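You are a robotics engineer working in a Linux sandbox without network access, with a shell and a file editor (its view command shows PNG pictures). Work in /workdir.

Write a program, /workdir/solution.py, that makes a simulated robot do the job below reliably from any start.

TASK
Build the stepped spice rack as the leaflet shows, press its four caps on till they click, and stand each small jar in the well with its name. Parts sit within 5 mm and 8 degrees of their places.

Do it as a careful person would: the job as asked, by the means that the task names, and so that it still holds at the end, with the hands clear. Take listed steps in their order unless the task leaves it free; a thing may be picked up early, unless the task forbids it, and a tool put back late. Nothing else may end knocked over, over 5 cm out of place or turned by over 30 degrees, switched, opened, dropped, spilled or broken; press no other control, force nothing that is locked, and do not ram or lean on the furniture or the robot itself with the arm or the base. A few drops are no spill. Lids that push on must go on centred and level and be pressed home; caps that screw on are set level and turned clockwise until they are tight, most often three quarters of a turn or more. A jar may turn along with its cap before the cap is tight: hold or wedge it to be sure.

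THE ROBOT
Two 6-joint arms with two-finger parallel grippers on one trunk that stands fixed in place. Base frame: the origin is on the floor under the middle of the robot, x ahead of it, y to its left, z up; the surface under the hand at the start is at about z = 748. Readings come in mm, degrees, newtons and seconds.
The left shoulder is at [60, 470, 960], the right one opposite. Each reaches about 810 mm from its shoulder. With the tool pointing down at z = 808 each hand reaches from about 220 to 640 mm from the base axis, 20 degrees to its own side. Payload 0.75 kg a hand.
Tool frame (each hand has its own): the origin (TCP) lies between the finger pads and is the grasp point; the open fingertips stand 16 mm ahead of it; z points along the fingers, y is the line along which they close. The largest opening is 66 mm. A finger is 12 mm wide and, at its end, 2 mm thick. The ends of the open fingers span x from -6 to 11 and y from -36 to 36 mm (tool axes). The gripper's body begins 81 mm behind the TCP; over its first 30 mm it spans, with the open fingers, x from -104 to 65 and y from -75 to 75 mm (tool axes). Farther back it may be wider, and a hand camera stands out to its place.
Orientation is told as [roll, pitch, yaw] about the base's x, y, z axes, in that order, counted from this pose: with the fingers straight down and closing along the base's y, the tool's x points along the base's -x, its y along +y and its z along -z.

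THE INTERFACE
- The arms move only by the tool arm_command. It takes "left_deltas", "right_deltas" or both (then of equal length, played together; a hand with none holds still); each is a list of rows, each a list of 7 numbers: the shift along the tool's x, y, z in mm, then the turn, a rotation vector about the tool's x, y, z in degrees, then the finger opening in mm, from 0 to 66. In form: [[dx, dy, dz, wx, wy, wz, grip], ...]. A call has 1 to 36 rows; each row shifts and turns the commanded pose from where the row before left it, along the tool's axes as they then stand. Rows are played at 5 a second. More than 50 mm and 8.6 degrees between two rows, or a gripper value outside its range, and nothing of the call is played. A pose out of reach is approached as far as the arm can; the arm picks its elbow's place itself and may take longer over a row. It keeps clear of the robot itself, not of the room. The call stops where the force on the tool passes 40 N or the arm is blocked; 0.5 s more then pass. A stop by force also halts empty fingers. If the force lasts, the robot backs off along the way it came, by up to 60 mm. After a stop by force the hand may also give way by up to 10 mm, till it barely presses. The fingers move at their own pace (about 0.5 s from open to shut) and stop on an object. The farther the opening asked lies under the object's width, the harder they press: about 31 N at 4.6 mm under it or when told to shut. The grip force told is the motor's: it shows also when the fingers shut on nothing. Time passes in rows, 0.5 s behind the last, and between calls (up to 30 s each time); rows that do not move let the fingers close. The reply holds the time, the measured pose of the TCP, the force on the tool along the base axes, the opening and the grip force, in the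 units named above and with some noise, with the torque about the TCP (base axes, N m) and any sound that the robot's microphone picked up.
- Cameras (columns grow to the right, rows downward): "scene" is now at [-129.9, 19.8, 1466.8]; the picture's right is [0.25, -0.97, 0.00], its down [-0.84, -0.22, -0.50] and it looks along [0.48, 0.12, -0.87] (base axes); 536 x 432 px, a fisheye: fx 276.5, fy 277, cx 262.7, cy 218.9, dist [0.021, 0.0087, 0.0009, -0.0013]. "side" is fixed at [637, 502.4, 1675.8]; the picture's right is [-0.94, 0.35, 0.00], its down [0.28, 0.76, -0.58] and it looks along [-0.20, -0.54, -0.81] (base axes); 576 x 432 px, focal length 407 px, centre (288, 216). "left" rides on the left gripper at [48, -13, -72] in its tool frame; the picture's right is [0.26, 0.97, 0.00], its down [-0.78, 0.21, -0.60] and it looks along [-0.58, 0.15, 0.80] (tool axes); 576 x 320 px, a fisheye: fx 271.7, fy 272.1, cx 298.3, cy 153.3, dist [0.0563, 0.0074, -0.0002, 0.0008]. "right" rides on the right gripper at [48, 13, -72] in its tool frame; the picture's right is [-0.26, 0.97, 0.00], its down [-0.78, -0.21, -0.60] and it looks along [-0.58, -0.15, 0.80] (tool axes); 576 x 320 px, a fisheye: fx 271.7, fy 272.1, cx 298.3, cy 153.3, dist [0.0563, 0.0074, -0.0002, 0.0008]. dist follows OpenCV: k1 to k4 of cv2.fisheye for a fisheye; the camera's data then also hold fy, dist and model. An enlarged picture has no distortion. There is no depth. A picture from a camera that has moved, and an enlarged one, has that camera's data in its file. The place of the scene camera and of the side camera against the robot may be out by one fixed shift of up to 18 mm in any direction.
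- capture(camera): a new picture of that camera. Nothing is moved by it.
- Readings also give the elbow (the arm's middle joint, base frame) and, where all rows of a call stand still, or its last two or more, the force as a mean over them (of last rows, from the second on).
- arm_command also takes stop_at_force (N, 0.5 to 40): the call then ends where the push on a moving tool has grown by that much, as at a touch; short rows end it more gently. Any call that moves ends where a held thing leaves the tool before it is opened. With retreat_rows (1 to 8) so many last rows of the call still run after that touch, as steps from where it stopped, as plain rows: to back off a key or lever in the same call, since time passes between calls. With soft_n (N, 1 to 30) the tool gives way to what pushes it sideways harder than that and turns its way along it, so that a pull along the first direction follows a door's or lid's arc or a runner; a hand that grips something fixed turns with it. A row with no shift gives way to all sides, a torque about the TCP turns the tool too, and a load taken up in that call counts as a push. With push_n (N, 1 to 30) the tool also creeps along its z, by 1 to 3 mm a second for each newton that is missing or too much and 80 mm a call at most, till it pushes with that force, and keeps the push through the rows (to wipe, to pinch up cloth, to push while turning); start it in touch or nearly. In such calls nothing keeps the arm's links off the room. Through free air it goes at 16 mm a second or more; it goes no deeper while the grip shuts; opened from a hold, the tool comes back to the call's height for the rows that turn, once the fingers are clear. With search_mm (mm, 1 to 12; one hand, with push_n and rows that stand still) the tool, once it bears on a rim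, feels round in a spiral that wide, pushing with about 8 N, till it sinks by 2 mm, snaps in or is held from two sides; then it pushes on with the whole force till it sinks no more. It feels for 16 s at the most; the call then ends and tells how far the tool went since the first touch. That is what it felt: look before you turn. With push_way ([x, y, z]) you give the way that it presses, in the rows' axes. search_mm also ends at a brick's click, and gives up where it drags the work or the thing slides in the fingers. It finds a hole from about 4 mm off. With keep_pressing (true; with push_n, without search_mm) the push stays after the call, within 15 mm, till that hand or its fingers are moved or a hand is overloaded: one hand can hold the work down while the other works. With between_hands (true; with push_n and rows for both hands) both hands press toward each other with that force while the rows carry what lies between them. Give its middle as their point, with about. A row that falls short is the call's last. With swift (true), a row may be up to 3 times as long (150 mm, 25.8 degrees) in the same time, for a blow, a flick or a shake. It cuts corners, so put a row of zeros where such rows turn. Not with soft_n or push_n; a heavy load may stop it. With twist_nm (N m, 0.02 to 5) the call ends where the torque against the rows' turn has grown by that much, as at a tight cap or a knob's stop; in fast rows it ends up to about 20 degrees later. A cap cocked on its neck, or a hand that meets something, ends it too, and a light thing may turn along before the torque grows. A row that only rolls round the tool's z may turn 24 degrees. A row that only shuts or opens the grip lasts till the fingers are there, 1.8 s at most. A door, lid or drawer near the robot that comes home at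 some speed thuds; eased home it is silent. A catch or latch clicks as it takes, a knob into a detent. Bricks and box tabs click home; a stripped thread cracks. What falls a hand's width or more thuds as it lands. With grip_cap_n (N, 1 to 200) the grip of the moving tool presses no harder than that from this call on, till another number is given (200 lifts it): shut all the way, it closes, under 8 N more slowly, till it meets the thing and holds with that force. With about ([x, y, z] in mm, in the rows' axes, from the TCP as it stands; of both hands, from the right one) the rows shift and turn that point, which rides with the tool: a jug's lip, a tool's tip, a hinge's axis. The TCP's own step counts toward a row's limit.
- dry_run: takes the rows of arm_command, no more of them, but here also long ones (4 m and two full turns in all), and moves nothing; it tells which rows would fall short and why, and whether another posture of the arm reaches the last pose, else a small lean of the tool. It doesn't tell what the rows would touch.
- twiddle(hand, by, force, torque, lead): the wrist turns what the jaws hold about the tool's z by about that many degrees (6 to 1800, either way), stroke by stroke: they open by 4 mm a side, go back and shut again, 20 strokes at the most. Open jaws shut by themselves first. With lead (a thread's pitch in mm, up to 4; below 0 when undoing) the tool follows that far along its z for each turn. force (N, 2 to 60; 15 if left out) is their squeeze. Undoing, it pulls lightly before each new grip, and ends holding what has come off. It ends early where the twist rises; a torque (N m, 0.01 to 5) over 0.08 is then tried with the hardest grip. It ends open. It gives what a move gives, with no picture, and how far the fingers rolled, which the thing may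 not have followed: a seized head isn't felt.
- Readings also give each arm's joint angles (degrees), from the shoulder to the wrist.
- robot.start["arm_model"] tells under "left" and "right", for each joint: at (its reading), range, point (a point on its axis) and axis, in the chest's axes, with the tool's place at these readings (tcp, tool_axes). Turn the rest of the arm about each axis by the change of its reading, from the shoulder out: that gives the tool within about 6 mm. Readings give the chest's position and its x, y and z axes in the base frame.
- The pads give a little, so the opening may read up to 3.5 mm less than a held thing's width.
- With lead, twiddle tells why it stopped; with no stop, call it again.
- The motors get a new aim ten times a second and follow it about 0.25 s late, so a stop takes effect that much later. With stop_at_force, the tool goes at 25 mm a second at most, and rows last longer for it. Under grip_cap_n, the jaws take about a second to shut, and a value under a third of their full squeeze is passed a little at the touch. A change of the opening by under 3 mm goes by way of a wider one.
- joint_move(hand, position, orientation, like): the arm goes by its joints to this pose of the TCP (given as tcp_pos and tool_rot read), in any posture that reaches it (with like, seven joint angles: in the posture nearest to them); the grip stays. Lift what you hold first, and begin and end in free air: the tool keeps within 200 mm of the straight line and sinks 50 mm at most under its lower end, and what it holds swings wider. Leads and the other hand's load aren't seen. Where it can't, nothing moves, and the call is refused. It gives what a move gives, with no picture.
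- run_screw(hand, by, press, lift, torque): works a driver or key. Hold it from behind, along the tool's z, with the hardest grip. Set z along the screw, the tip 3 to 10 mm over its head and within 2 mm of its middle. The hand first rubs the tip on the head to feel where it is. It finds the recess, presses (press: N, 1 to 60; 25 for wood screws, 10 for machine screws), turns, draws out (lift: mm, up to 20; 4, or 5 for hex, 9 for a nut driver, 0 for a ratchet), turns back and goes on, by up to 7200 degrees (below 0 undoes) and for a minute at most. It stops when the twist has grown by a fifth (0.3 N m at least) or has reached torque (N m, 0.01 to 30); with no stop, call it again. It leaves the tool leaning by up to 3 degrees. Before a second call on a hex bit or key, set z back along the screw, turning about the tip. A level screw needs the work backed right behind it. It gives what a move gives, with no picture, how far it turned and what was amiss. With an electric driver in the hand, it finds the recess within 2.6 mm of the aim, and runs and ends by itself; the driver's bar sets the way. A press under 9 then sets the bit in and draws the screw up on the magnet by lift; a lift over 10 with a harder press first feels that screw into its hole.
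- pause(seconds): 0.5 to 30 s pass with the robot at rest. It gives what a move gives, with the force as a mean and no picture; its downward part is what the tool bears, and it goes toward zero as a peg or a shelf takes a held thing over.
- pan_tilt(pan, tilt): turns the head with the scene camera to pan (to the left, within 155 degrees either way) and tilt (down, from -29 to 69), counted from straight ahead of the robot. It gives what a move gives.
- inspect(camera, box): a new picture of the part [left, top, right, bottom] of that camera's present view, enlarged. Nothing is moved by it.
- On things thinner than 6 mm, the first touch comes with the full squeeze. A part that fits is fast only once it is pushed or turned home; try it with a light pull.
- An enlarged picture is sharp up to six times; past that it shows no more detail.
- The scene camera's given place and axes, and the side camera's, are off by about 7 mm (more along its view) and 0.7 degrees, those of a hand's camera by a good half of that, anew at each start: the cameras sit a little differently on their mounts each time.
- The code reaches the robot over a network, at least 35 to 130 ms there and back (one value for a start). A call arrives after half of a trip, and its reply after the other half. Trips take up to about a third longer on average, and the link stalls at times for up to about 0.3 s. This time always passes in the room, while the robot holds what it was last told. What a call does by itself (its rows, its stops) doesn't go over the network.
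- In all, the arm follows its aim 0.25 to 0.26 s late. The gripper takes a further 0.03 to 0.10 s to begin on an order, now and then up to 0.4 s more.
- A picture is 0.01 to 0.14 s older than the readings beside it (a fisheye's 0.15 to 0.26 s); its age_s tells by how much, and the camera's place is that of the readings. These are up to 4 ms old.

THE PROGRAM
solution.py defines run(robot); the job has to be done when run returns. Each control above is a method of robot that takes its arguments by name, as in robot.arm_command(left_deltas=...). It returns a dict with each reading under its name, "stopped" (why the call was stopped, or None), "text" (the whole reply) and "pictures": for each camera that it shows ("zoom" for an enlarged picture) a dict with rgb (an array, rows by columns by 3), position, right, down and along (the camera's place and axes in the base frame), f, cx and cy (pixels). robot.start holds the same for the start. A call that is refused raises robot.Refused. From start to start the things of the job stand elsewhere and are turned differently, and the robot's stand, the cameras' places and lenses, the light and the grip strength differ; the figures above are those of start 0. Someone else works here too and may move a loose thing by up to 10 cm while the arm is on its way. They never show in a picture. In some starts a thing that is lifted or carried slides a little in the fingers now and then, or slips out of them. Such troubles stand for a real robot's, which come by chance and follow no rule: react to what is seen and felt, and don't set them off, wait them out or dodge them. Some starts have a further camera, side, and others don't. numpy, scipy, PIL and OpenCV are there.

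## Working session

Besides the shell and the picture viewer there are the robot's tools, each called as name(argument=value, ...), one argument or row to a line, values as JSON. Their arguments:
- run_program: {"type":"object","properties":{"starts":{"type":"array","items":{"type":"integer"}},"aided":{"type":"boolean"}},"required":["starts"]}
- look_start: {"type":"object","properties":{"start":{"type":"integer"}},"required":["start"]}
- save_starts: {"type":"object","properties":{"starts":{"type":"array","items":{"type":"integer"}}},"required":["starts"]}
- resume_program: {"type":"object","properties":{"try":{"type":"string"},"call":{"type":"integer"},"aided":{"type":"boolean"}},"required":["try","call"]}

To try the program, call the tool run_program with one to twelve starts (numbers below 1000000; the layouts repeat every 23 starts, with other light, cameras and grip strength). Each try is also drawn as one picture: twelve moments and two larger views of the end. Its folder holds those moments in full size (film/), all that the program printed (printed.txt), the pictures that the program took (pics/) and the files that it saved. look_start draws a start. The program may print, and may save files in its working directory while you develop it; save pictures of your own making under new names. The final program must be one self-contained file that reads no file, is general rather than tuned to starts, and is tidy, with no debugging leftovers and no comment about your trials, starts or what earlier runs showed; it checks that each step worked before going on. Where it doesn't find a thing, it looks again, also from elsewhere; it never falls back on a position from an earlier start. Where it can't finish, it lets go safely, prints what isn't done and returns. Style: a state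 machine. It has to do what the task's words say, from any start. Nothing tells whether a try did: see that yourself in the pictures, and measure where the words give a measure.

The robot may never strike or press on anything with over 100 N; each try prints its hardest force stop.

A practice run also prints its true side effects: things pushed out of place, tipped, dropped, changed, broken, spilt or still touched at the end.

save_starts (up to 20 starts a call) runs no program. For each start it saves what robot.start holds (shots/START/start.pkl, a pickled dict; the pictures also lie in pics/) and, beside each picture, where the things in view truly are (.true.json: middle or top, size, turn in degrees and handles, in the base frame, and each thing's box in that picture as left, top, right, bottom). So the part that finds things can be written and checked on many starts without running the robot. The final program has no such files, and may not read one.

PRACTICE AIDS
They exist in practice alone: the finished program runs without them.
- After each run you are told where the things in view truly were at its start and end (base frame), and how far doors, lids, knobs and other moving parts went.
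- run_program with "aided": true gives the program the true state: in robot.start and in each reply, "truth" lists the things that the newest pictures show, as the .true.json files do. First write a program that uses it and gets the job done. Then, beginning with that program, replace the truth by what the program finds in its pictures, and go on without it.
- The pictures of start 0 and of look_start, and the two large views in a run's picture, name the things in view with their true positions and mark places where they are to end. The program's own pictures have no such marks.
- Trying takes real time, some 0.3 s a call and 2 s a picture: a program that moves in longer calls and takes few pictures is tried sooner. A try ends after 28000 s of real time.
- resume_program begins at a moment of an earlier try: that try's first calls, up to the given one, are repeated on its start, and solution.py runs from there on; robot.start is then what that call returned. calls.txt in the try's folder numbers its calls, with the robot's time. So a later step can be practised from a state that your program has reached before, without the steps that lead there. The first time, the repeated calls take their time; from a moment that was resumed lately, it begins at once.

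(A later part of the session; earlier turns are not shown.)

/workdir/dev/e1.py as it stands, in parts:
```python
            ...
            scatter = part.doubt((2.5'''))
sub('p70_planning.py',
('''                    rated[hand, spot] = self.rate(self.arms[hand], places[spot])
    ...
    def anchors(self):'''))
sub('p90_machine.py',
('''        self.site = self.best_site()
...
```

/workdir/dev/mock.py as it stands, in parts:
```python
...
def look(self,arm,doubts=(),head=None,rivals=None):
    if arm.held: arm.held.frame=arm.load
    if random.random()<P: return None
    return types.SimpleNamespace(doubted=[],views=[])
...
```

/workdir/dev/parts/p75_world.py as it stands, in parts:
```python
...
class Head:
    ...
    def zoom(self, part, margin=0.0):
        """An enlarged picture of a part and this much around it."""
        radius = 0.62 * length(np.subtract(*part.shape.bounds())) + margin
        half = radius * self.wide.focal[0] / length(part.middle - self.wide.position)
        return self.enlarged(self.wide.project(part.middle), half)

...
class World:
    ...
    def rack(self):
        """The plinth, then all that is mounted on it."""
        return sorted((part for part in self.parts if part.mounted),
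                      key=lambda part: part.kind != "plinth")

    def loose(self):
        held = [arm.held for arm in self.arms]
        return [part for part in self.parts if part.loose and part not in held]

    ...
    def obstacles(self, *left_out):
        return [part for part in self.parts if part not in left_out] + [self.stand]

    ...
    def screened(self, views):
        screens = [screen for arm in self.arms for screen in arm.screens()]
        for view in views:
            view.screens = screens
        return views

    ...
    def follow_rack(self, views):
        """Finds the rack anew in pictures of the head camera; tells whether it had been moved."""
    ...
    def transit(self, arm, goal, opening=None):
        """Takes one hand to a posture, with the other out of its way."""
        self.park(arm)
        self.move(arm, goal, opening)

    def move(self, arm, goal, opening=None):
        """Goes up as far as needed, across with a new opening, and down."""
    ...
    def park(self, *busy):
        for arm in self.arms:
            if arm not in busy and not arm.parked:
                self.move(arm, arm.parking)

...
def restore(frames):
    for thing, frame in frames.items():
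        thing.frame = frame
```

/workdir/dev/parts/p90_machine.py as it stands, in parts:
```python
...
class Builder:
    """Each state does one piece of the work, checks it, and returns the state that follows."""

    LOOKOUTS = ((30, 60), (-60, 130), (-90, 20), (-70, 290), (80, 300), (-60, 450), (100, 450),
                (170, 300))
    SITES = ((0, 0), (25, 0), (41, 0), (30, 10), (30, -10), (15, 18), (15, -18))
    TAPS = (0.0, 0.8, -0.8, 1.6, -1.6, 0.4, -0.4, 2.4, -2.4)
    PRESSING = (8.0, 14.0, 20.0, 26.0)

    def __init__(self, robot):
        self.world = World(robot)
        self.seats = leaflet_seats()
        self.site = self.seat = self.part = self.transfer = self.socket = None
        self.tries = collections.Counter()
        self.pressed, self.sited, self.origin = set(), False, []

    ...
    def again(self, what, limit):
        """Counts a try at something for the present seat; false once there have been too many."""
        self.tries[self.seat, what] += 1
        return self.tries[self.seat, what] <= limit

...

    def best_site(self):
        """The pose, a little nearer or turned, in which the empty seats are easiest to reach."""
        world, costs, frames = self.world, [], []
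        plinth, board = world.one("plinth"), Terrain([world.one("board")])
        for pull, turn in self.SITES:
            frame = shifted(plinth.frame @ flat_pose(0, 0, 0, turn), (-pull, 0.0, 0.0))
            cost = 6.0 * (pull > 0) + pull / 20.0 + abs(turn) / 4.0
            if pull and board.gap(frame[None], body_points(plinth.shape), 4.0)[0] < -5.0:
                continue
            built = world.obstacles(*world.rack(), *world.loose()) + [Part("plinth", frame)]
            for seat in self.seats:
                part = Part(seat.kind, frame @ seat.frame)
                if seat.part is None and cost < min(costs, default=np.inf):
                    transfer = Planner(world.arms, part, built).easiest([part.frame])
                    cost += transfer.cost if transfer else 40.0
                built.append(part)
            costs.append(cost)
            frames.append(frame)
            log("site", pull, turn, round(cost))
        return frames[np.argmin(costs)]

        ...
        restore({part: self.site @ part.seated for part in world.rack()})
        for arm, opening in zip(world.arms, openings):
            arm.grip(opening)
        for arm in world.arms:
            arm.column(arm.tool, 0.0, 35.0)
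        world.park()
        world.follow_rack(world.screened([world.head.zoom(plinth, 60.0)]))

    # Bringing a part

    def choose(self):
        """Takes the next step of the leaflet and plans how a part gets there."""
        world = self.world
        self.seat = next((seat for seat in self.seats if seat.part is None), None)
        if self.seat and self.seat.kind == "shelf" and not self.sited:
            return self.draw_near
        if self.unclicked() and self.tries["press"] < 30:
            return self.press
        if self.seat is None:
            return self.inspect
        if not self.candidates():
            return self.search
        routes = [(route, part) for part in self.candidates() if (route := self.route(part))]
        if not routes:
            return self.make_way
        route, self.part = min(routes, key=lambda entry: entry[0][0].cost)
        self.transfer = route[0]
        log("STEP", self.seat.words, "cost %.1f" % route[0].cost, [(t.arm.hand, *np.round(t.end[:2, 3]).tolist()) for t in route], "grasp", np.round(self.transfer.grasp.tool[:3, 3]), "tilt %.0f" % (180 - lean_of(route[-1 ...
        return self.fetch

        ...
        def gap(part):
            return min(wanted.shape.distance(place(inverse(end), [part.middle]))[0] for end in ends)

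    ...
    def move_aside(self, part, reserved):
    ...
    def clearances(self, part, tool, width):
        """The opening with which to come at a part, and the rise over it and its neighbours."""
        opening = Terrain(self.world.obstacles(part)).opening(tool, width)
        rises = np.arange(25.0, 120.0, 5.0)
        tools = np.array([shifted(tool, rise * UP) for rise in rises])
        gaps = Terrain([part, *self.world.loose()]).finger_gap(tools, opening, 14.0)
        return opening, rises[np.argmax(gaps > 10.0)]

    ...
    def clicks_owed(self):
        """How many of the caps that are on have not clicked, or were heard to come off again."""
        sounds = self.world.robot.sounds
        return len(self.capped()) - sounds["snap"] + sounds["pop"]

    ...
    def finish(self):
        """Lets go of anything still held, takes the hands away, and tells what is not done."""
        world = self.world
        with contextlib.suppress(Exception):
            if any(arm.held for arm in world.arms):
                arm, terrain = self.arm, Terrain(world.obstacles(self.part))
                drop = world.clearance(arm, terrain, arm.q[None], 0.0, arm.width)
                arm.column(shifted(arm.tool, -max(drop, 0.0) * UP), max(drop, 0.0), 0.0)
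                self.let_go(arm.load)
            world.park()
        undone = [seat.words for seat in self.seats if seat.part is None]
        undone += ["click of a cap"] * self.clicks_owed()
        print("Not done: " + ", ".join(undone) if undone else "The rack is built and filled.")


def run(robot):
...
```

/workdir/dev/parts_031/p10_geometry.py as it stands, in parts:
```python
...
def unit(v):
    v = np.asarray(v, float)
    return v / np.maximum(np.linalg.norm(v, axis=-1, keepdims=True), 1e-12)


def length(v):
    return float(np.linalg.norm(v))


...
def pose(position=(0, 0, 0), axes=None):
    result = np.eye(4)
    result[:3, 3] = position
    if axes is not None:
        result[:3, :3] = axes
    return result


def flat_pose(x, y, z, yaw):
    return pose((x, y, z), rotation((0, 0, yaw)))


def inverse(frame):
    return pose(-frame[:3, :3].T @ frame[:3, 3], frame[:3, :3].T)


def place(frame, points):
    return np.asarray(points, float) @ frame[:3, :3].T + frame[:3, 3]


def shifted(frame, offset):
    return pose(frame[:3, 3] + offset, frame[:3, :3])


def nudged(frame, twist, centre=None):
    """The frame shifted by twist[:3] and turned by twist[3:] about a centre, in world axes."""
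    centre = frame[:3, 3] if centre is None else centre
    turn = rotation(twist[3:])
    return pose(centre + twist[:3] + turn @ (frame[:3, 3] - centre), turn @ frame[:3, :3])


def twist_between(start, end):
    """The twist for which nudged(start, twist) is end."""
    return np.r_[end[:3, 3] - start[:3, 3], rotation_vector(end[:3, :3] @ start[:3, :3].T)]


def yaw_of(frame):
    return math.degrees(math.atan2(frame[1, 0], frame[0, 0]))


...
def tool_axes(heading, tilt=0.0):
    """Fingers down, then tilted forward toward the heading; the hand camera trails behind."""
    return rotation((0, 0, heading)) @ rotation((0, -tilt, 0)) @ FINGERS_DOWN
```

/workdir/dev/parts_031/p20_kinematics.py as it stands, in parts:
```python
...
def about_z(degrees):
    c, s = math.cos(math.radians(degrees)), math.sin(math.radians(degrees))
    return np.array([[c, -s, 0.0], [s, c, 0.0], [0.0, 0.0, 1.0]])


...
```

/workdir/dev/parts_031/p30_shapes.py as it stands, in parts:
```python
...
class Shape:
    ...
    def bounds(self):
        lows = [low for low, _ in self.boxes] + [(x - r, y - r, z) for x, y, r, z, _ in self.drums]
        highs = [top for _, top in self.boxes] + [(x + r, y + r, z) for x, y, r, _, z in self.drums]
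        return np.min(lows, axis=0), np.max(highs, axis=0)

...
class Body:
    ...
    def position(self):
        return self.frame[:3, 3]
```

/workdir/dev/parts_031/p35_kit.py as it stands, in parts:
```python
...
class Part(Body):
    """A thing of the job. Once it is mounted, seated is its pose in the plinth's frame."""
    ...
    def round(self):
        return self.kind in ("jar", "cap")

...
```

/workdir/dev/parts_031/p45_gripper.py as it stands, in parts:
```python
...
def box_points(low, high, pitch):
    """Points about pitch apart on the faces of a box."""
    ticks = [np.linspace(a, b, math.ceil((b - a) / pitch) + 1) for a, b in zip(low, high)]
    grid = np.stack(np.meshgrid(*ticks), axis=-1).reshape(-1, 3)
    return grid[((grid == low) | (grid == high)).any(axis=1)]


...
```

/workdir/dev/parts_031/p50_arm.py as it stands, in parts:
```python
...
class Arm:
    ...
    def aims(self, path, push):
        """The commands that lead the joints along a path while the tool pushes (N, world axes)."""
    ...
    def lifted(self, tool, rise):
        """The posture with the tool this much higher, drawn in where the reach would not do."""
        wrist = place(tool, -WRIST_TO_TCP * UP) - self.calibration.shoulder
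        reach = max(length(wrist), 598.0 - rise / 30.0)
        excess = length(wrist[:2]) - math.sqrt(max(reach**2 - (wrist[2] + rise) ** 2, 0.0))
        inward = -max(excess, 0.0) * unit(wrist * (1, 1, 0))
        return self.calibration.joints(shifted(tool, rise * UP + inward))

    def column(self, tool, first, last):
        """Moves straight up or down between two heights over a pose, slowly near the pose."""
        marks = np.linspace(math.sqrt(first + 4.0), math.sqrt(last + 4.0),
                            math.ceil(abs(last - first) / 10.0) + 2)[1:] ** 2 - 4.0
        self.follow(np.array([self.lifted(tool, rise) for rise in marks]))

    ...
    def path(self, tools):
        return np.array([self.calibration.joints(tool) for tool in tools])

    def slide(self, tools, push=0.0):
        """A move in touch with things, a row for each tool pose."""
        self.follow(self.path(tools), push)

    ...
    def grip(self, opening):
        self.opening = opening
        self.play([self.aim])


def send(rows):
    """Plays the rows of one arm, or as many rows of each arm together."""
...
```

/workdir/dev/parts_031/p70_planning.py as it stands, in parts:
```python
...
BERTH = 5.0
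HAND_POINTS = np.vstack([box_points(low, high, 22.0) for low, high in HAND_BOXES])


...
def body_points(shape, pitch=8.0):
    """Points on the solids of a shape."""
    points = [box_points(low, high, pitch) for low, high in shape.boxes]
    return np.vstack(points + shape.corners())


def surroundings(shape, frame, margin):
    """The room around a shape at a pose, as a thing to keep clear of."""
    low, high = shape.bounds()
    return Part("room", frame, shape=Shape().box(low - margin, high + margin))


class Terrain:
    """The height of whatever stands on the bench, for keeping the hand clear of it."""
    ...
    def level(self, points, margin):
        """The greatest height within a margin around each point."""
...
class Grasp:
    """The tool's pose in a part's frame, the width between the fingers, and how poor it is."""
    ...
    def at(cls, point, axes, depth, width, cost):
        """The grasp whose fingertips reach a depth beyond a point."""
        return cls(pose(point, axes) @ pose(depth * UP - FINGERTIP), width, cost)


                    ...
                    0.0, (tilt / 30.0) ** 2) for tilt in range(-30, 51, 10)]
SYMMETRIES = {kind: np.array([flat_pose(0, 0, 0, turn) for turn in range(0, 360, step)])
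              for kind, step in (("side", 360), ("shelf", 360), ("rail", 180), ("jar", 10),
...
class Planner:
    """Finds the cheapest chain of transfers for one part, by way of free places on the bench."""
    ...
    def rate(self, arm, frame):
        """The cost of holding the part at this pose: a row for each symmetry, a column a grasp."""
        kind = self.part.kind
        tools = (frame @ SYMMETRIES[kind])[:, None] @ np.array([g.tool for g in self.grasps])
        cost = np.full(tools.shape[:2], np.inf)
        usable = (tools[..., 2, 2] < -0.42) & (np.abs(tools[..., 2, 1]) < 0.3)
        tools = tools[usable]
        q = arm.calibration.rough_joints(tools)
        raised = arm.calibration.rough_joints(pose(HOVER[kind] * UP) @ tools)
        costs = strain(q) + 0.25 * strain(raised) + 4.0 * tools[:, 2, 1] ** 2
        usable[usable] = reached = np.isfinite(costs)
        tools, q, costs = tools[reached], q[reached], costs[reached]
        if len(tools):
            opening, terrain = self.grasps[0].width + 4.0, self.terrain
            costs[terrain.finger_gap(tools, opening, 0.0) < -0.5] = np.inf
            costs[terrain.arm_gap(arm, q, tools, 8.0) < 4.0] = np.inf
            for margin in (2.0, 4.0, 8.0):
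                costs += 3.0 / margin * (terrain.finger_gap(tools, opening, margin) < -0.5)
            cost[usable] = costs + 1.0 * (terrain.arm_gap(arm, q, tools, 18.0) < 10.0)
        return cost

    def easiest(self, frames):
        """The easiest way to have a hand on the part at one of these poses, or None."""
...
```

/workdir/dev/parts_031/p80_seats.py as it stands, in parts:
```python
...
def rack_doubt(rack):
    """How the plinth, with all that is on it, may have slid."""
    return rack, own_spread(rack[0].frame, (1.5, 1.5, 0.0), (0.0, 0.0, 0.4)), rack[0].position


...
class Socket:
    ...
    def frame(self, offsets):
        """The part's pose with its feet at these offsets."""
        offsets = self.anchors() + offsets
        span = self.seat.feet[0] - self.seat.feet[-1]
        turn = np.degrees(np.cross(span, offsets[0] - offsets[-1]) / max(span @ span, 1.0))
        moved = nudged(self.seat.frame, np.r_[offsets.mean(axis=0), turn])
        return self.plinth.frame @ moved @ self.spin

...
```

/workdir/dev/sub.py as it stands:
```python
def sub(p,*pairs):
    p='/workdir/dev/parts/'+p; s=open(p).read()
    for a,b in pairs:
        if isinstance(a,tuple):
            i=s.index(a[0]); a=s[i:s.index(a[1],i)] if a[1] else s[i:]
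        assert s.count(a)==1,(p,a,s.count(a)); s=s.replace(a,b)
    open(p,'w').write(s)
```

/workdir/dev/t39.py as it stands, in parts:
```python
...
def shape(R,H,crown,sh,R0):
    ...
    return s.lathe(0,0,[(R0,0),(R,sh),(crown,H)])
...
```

View /workdir/v/t.png

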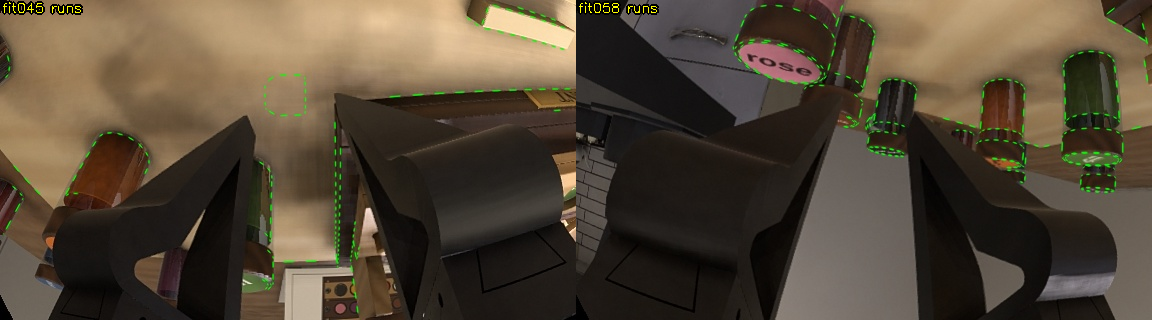

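```bash
cd /workdir/dev; python - <<'E'
from sub import sub
sub('p70_planning.py',
('''HAND_POINTS = np.vstack([box_points(low, high, 22.0) for low, high in HAND_BOXES])
''','''HAND_POINTS = np.vstack([box_points(low, high, 22.0) for low, high in HAND_BOXES])
'''),
('''            cost[usable] = costs + 1.0 *''','''            sight = np.linspace(arm.calibration.mount[:3, 3], FINGERTIP, 13)[:-2]
            costs += 3.0 * (kind == "cap") * (terrain.gap(tools, sight, 2.0) < 0.0)
            cost[usable] = costs + 1.0 *'''),
('''SYMMETRIES = {''','''SHOVES = [Grasp.at((0, 0, 0), tool_axes(0, tilt), 0.0, FULL_OPENING - 4.0, 0.0) for tilt in (45, 55)]
SYMMETRIES = {'''))
sub('p90_machine.py',
('        self.site = self.seat = self.part = self.transfer = self.socket = None\n','        self.sites = self.home = self.seat = self.part = self.transfer = self.socket = None\n'),
('self.pressed, self.sited, self.origin = set(), False, []','self.pressed, self.origin = set(), []'),
('''        if self.seat and self.seat.kind == "shelf" and not self.sited:''','''        if self.seat and self.seat.kind == "shelf" and self.sites != []:'''),
('''        if self.seat is None:
            return self.inspect
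''','''        if self.seat is None:
            return self.inspect if self.home is None else self.put_back
'''),
(('    def best_site(self):','    # Bringing a part'),'''    def site_options(self):
        """Ways to slide the plinth, each with its price: a little nearer, or over to one arm."""
        plinth, board = self.world.one("plinth").frame, self.world.one("board").frame
        options = [([shifted(plinth @ flat_pose(0, 0, 0, turn), (-pull, 0.0, 0.0))],
                    6.0 * (pull > 0) + pull / 20.0 + abs(turn) / 4.0) for pull, turn in self.SITES]
        local = inverse(board) @ plinth
        near = board @ flat_pose(self.NEAREST, local[1, 3], 0, 180 * round(yaw_of(local) / 180))
        aside = math.copysign(self.BESIDE, near[1, 3]) - near[1, 3]
        return options + [([near, shifted(near, aside * board[:3, 1])], 35.0)]

    def best_sites(self):
        """The stations that lead the plinth to where the empty seats are easiest to reach."""
        world, best = self.world, (np.inf, [])
        board, footing = Terrain([world.one("board")]), body_points(SHAPES["plinth"])
        for sites, cost in self.site_options():
            if cost and board.gap(np.array(sites), footing, 4.0).min() < -5.0:
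                continue
            built = world.obstacles(*world.rack(), *world.loose()) + [Part("plinth", sites[-1])]
            for seat in self.seats:
                part = Part(seat.kind, sites[-1] @ seat.frame)
                if seat.part is None and cost < best[0]:
                    transfer = Planner(world.arms, part, built).easiest([part.frame])
                    cost += transfer.cost if transfer else 60.0
                built.append(part)
            log("site", twist_between(world.one("plinth").frame, sites[-1])[[0, 1, 5]].round(), round(cost))
            best = min(best, (cost, sites), key=lambda option: option[0])
        return best[1]

    def draw_near(self):
        """Slides the plinth by its two sides, or lengthwise by the leading one, to its next site."""
        world, plinth = self.world, self.world.one("plinth")
        if self.sites is None:
            self.sites = self.best_sites()
            self.home = plinth.position - (25.0, 0.0, 0.0) if len(self.sites) > 1 else None
        way = twist_between(plinth.frame, self.sites[0])
        if length(way * (1, 1, 0, 0, 0, 2)) < 5.0 or not self.again(("draw", len(self.sites)), 12):
            del self.sites[0]
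            return self.choose
        stages = [nudged(plinth.frame, share * way) for share in (0.5, 1.0)]
        ground = Terrain([Part("plinth", stage) for stage in stages], floor=0.0)
        for part in world.loose():
            if ground.level(place(part.frame, body_points(part.shape)), 10.0).any():
                return self.move_aside(part, [surroundings(plinth.shape, site, 40.0)
                                              for site in self.sites])
        passed = [Part(part.kind, plinth.frame @ inverse(stage) @ part.frame)
                  for part in world.loose() for stage in stages]
        sides = sorted(world.rack()[1:], key=lambda side: -side.position[1])
        holds = {side: Planner([arm], side, world.obstacles(side) + passed,
                               berth=BERTH).easiest([side.frame])
                 for arm, side in zip(world.arms, sides) if arm.side * way[1] > -25.0}
        if not all(holds.values()):
            del self.sites[0]
            return self.choose
        log("DRAW", way, [(hold.cost, hold.grasp.tool[:3, 3].round()) for hold in holds.values()])
        for side, hold in holds.items():
            arm, tool = hold.arm, side.frame @ hold.grasp.tool
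            opening, rise = self.clearances(side, tool, hold.grasp.width)
            world.park(*(other.arm for other in holds.values()))
            world.move(arm, arm.lifted(tool, rise), opening)
            fit = world.look(arm, [rack_doubt(world.rack())])
            if not fit or fit.doubted:
                return self.recover
            arm.column(side.frame @ hold.grasp.tool, rise, 0.0)
        self.pull(plinth, [hold.arm for hold in holds.values()])
        log("  left to go", twist_between(plinth.frame, self.sites[0]))
        return self.draw_near

    def pull(self, plinth, arms):
        """The hands shut on the rack, slide it to its next site and let go."""
        way, rows = twist_between(plinth.frame, self.sites[0]), {}
        openings = [arm.opening for arm in arms]
        for arm in arms:
            tools = [nudged(arm.tool, step, plinth.position)
                     for step in np.linspace(0.0, way, 6 + round(length(way[:3]) / 4.0))]
            arm.grip(0.0)
            push = 3.0 * unit((tools[-1] - tools[0])[:3, 3]) - 1.5 * UP
            rows[arm] = arm.rows(arm.aims(arm.path(tools), push))
        send(rows)
        for arm, opening in zip(arms, openings):
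            arm.grip(opening)
        self.leave_rack(self.sites[0], arms)

    def leave_rack(self, site, arms):
        """Takes the hands from the rack that they have slid to a site, and finds it anew."""
        world = self.world
        restore({part: site @ part.seated for part in world.rack()})
        for arm in arms:
            arm.column(arm.tool, 0.0, 35.0)
        world.park()
        world.follow_rack(world.screened([world.head.zoom(world.one("plinth"), 60.0)]))

    def put_back(self):
        """Pushes the finished rack, with open fingers against its end, back to where it stood."""
        world, plinth = self.world, self.world.one("plinth")
        across, along, _ = place(inverse(plinth.frame), self.home)
        if abs(along) < 15.0 or not self.again("put back", 4):
            return self.inspect
        way = np.array([np.clip(across, -0.22 * abs(along), 0.22 * abs(along)), along, 0.0])
        run_up = 10.0 * way / abs(along)
        spot = pose(10.0 * UP - way * plinth.shape.bounds()[1][1] / abs(along) - run_up,
                    about_z(math.copysign(90.0, along)))
        target = Part("side", plinth.frame @ spot)
        hold = Planner(world.arms, target, world.obstacles(), SHOVES).easiest([target.frame])
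        if not hold:
            return self.inspect
        log("PUT BACK", way, hold.arm.hand, hold.cost)
        arm, touch = hold.arm, spot @ hold.grasp.tool
        world.transit(arm, arm.lifted(plinth.frame @ touch, 35.0), FULL_OPENING)
        fit = world.look(arm, [rack_doubt(world.rack())])
        if not fit or fit.doubted:
            return self.recover
        arm.column(plinth.frame @ touch, 35.0, 0.0)
        steps = np.linspace(0.0, run_up + way, 6 + round(abs(along) / 4.0))
        tools = [plinth.frame @ pose(step) @ touch for step in steps]
        push = np.minimum(np.arange(len(steps)), 5.0)[:, None] * (plinth.frame[:3, :3] @ unit(way))
        arm.slide(tools, push)
        arm.slide(tools[:-7:-1])
        self.leave_rack(plinth.frame @ pose(way), [arm])
        return self.choose

'''),
('''    TAPS = (''','''    NEAREST, BESIDE = 10.0, 280.0
    TAPS = ('''),
('''        undone += ["click of a cap"] * self.clicks_owed()
''','''        undone += ["click of a cap"] * self.clicks_owed()
        if self.home is not None and length(world.one("plinth").position - self.home) > 25.0:
            undone.append("pushing the rack back")
'''))
E
(python mock.py 12 | tail; grep -a '^site\|^STEP\|^ASIDE\|^DRAW\|^PUT\|BUMP\|Error' /tmp/mock12.txt | cut -c1-130) > /tmp/a.txt 2>&1 & (python mock.py 15 | tail; grep -a '^site' /tmp/mock15.txt); wait; cat /tmp/a.txt
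```

```text
The rack is built and filled.
287
site [0. 0. 0.] 15
site [-25.   0.   0.] 16
site [-30.   0.  10.] 16
site [-15.   0.  18.] 15
site [-40. 181.   5.] 35
Not done: dill jar, paprika jar, salt jar, pushing the rack back
296
left: dill [ 399. -224.  760.] 0 pick 0.0 put None []
STEP left side cost 7.8 [('right', 633.0, -48.0)] grasp [70. -0. 86.] tilt 40
STEP right side cost 5.6 [('left', 603.0, 240.0)] grasp [42.  0. 66.] tilt 0
site [0. 0. 0.] 374
site [-25.   0.   0.] 327
site [-41.   0.   0.] 267
site [-30.   0.  10.] 265
site [-30.   0. -10.] 267
site [-15.   0. -18.] 282
site [-68. 184.  -6.] 48
ASIDE cap [473. 100. 760.] [('left', 390.0, 105.0)]
DRAW [-68.   0.   0.   0.   0.  -6.] [(np.float64(0.5336260758167579), array([20.,  0., 58.])), (np.float64(2.1480623680218836), a
ASIDE light shelf [540. 360. 760.] [('left', 525.0, 585.0)]
ASIDE rail [540. 293. 760.] [('left', 525.0, 665.0)]
STEP light shelf cost 21.0 [('left', 605.0, 345.0), ('left', 592.0, 96.0)] grasp [ 0. 28. 16.] tilt 20
STEP light shelf cost 11.7 [('left', 592.0, 96.0)] grasp [ -0. -61.  20.] tilt 20
STEP dark shelf cost 6.0 [('left', 529.0, 96.0)] grasp [  0. -27.  18.] tilt 10
STEP left cap of the light shelf cost 10.5 [('right', 592.0, -49.0)] grasp [-6.  0. 21.] tilt 50
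STEP right cap of the light shelf cost 5.8 [('left', 592.0, 241.0)] grasp [ 2.  0. 23.] tilt 10
STEP left cap of the dark shelf cost 6.0 [('right', 529.0, -49.0)] grasp [ 0.  0. 23.] tilt 20
STEP right cap of the dark shelf cost 13.6 [('right', 390.0, 30.0), ('left', 529.0, 241.0)] grasp [-2.  0. 23.] tilt 10
STEP right cap of the dark shelf cost 5.8 [('left', 529.0, 241.0)] grasp [ 2.  0. 23.] tilt 10
STEP rail cost 5.1 [('left', 486.0, 96.0)] grasp [ 0. 70. 20.] tilt 0
STEP rose jar cost 11.8 [('right', 415.0, -70.0), ('left', 529.0, 198.0)] grasp [ 4.  0. 72.] tilt 30
STEP rose jar cost 5.4 [('left', 529.0, 198.0)] grasp [-1.  0. 73.] tilt 30
STEP sumac jar cost 12.0 [('right', 415.0, -70.0), ('left', 529.0, 147.0)] grasp [ 4.  0. 72.] tilt 30
STEP sumac jar cost 5.4 [('left', 529.0, 147.0)] grasp [-1.  0. 73.] tilt 30
STEP curry jar cost 7.5 [('right', 529.0, 96.0)] grasp [-5.  0. 72.] tilt 50
STEP poppy jar cost 5.8 [('right', 529.0, 45.0)] grasp [-3.  0. 73.] tilt 40
STEP cinnamon jar cost 5.5 [('right', 529.0, -6.0)] grasp [-1.  0. 73.] tilt 30
STEP pepper jar cost 13.0 [('right', 415.0, -70.0), ('left', 592.0, 198.0)] grasp [ 4.  0. 72.] tilt 60
STEP pepper jar cost 6.8 [('left', 592.0, 198.0)] grasp [-7.  0. 71.] tilt 60
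STEP turmeric jar cost 21.1 [('right', 415.0, -70.0), ('left', 592.0, 147.0)] grasp [ 4.  0. 72.] tilt 50
STEP turmeric jar cost 14.8 [('left', 592.0, 147.0)] grasp [-5.  0. 72.] tilt 50
```

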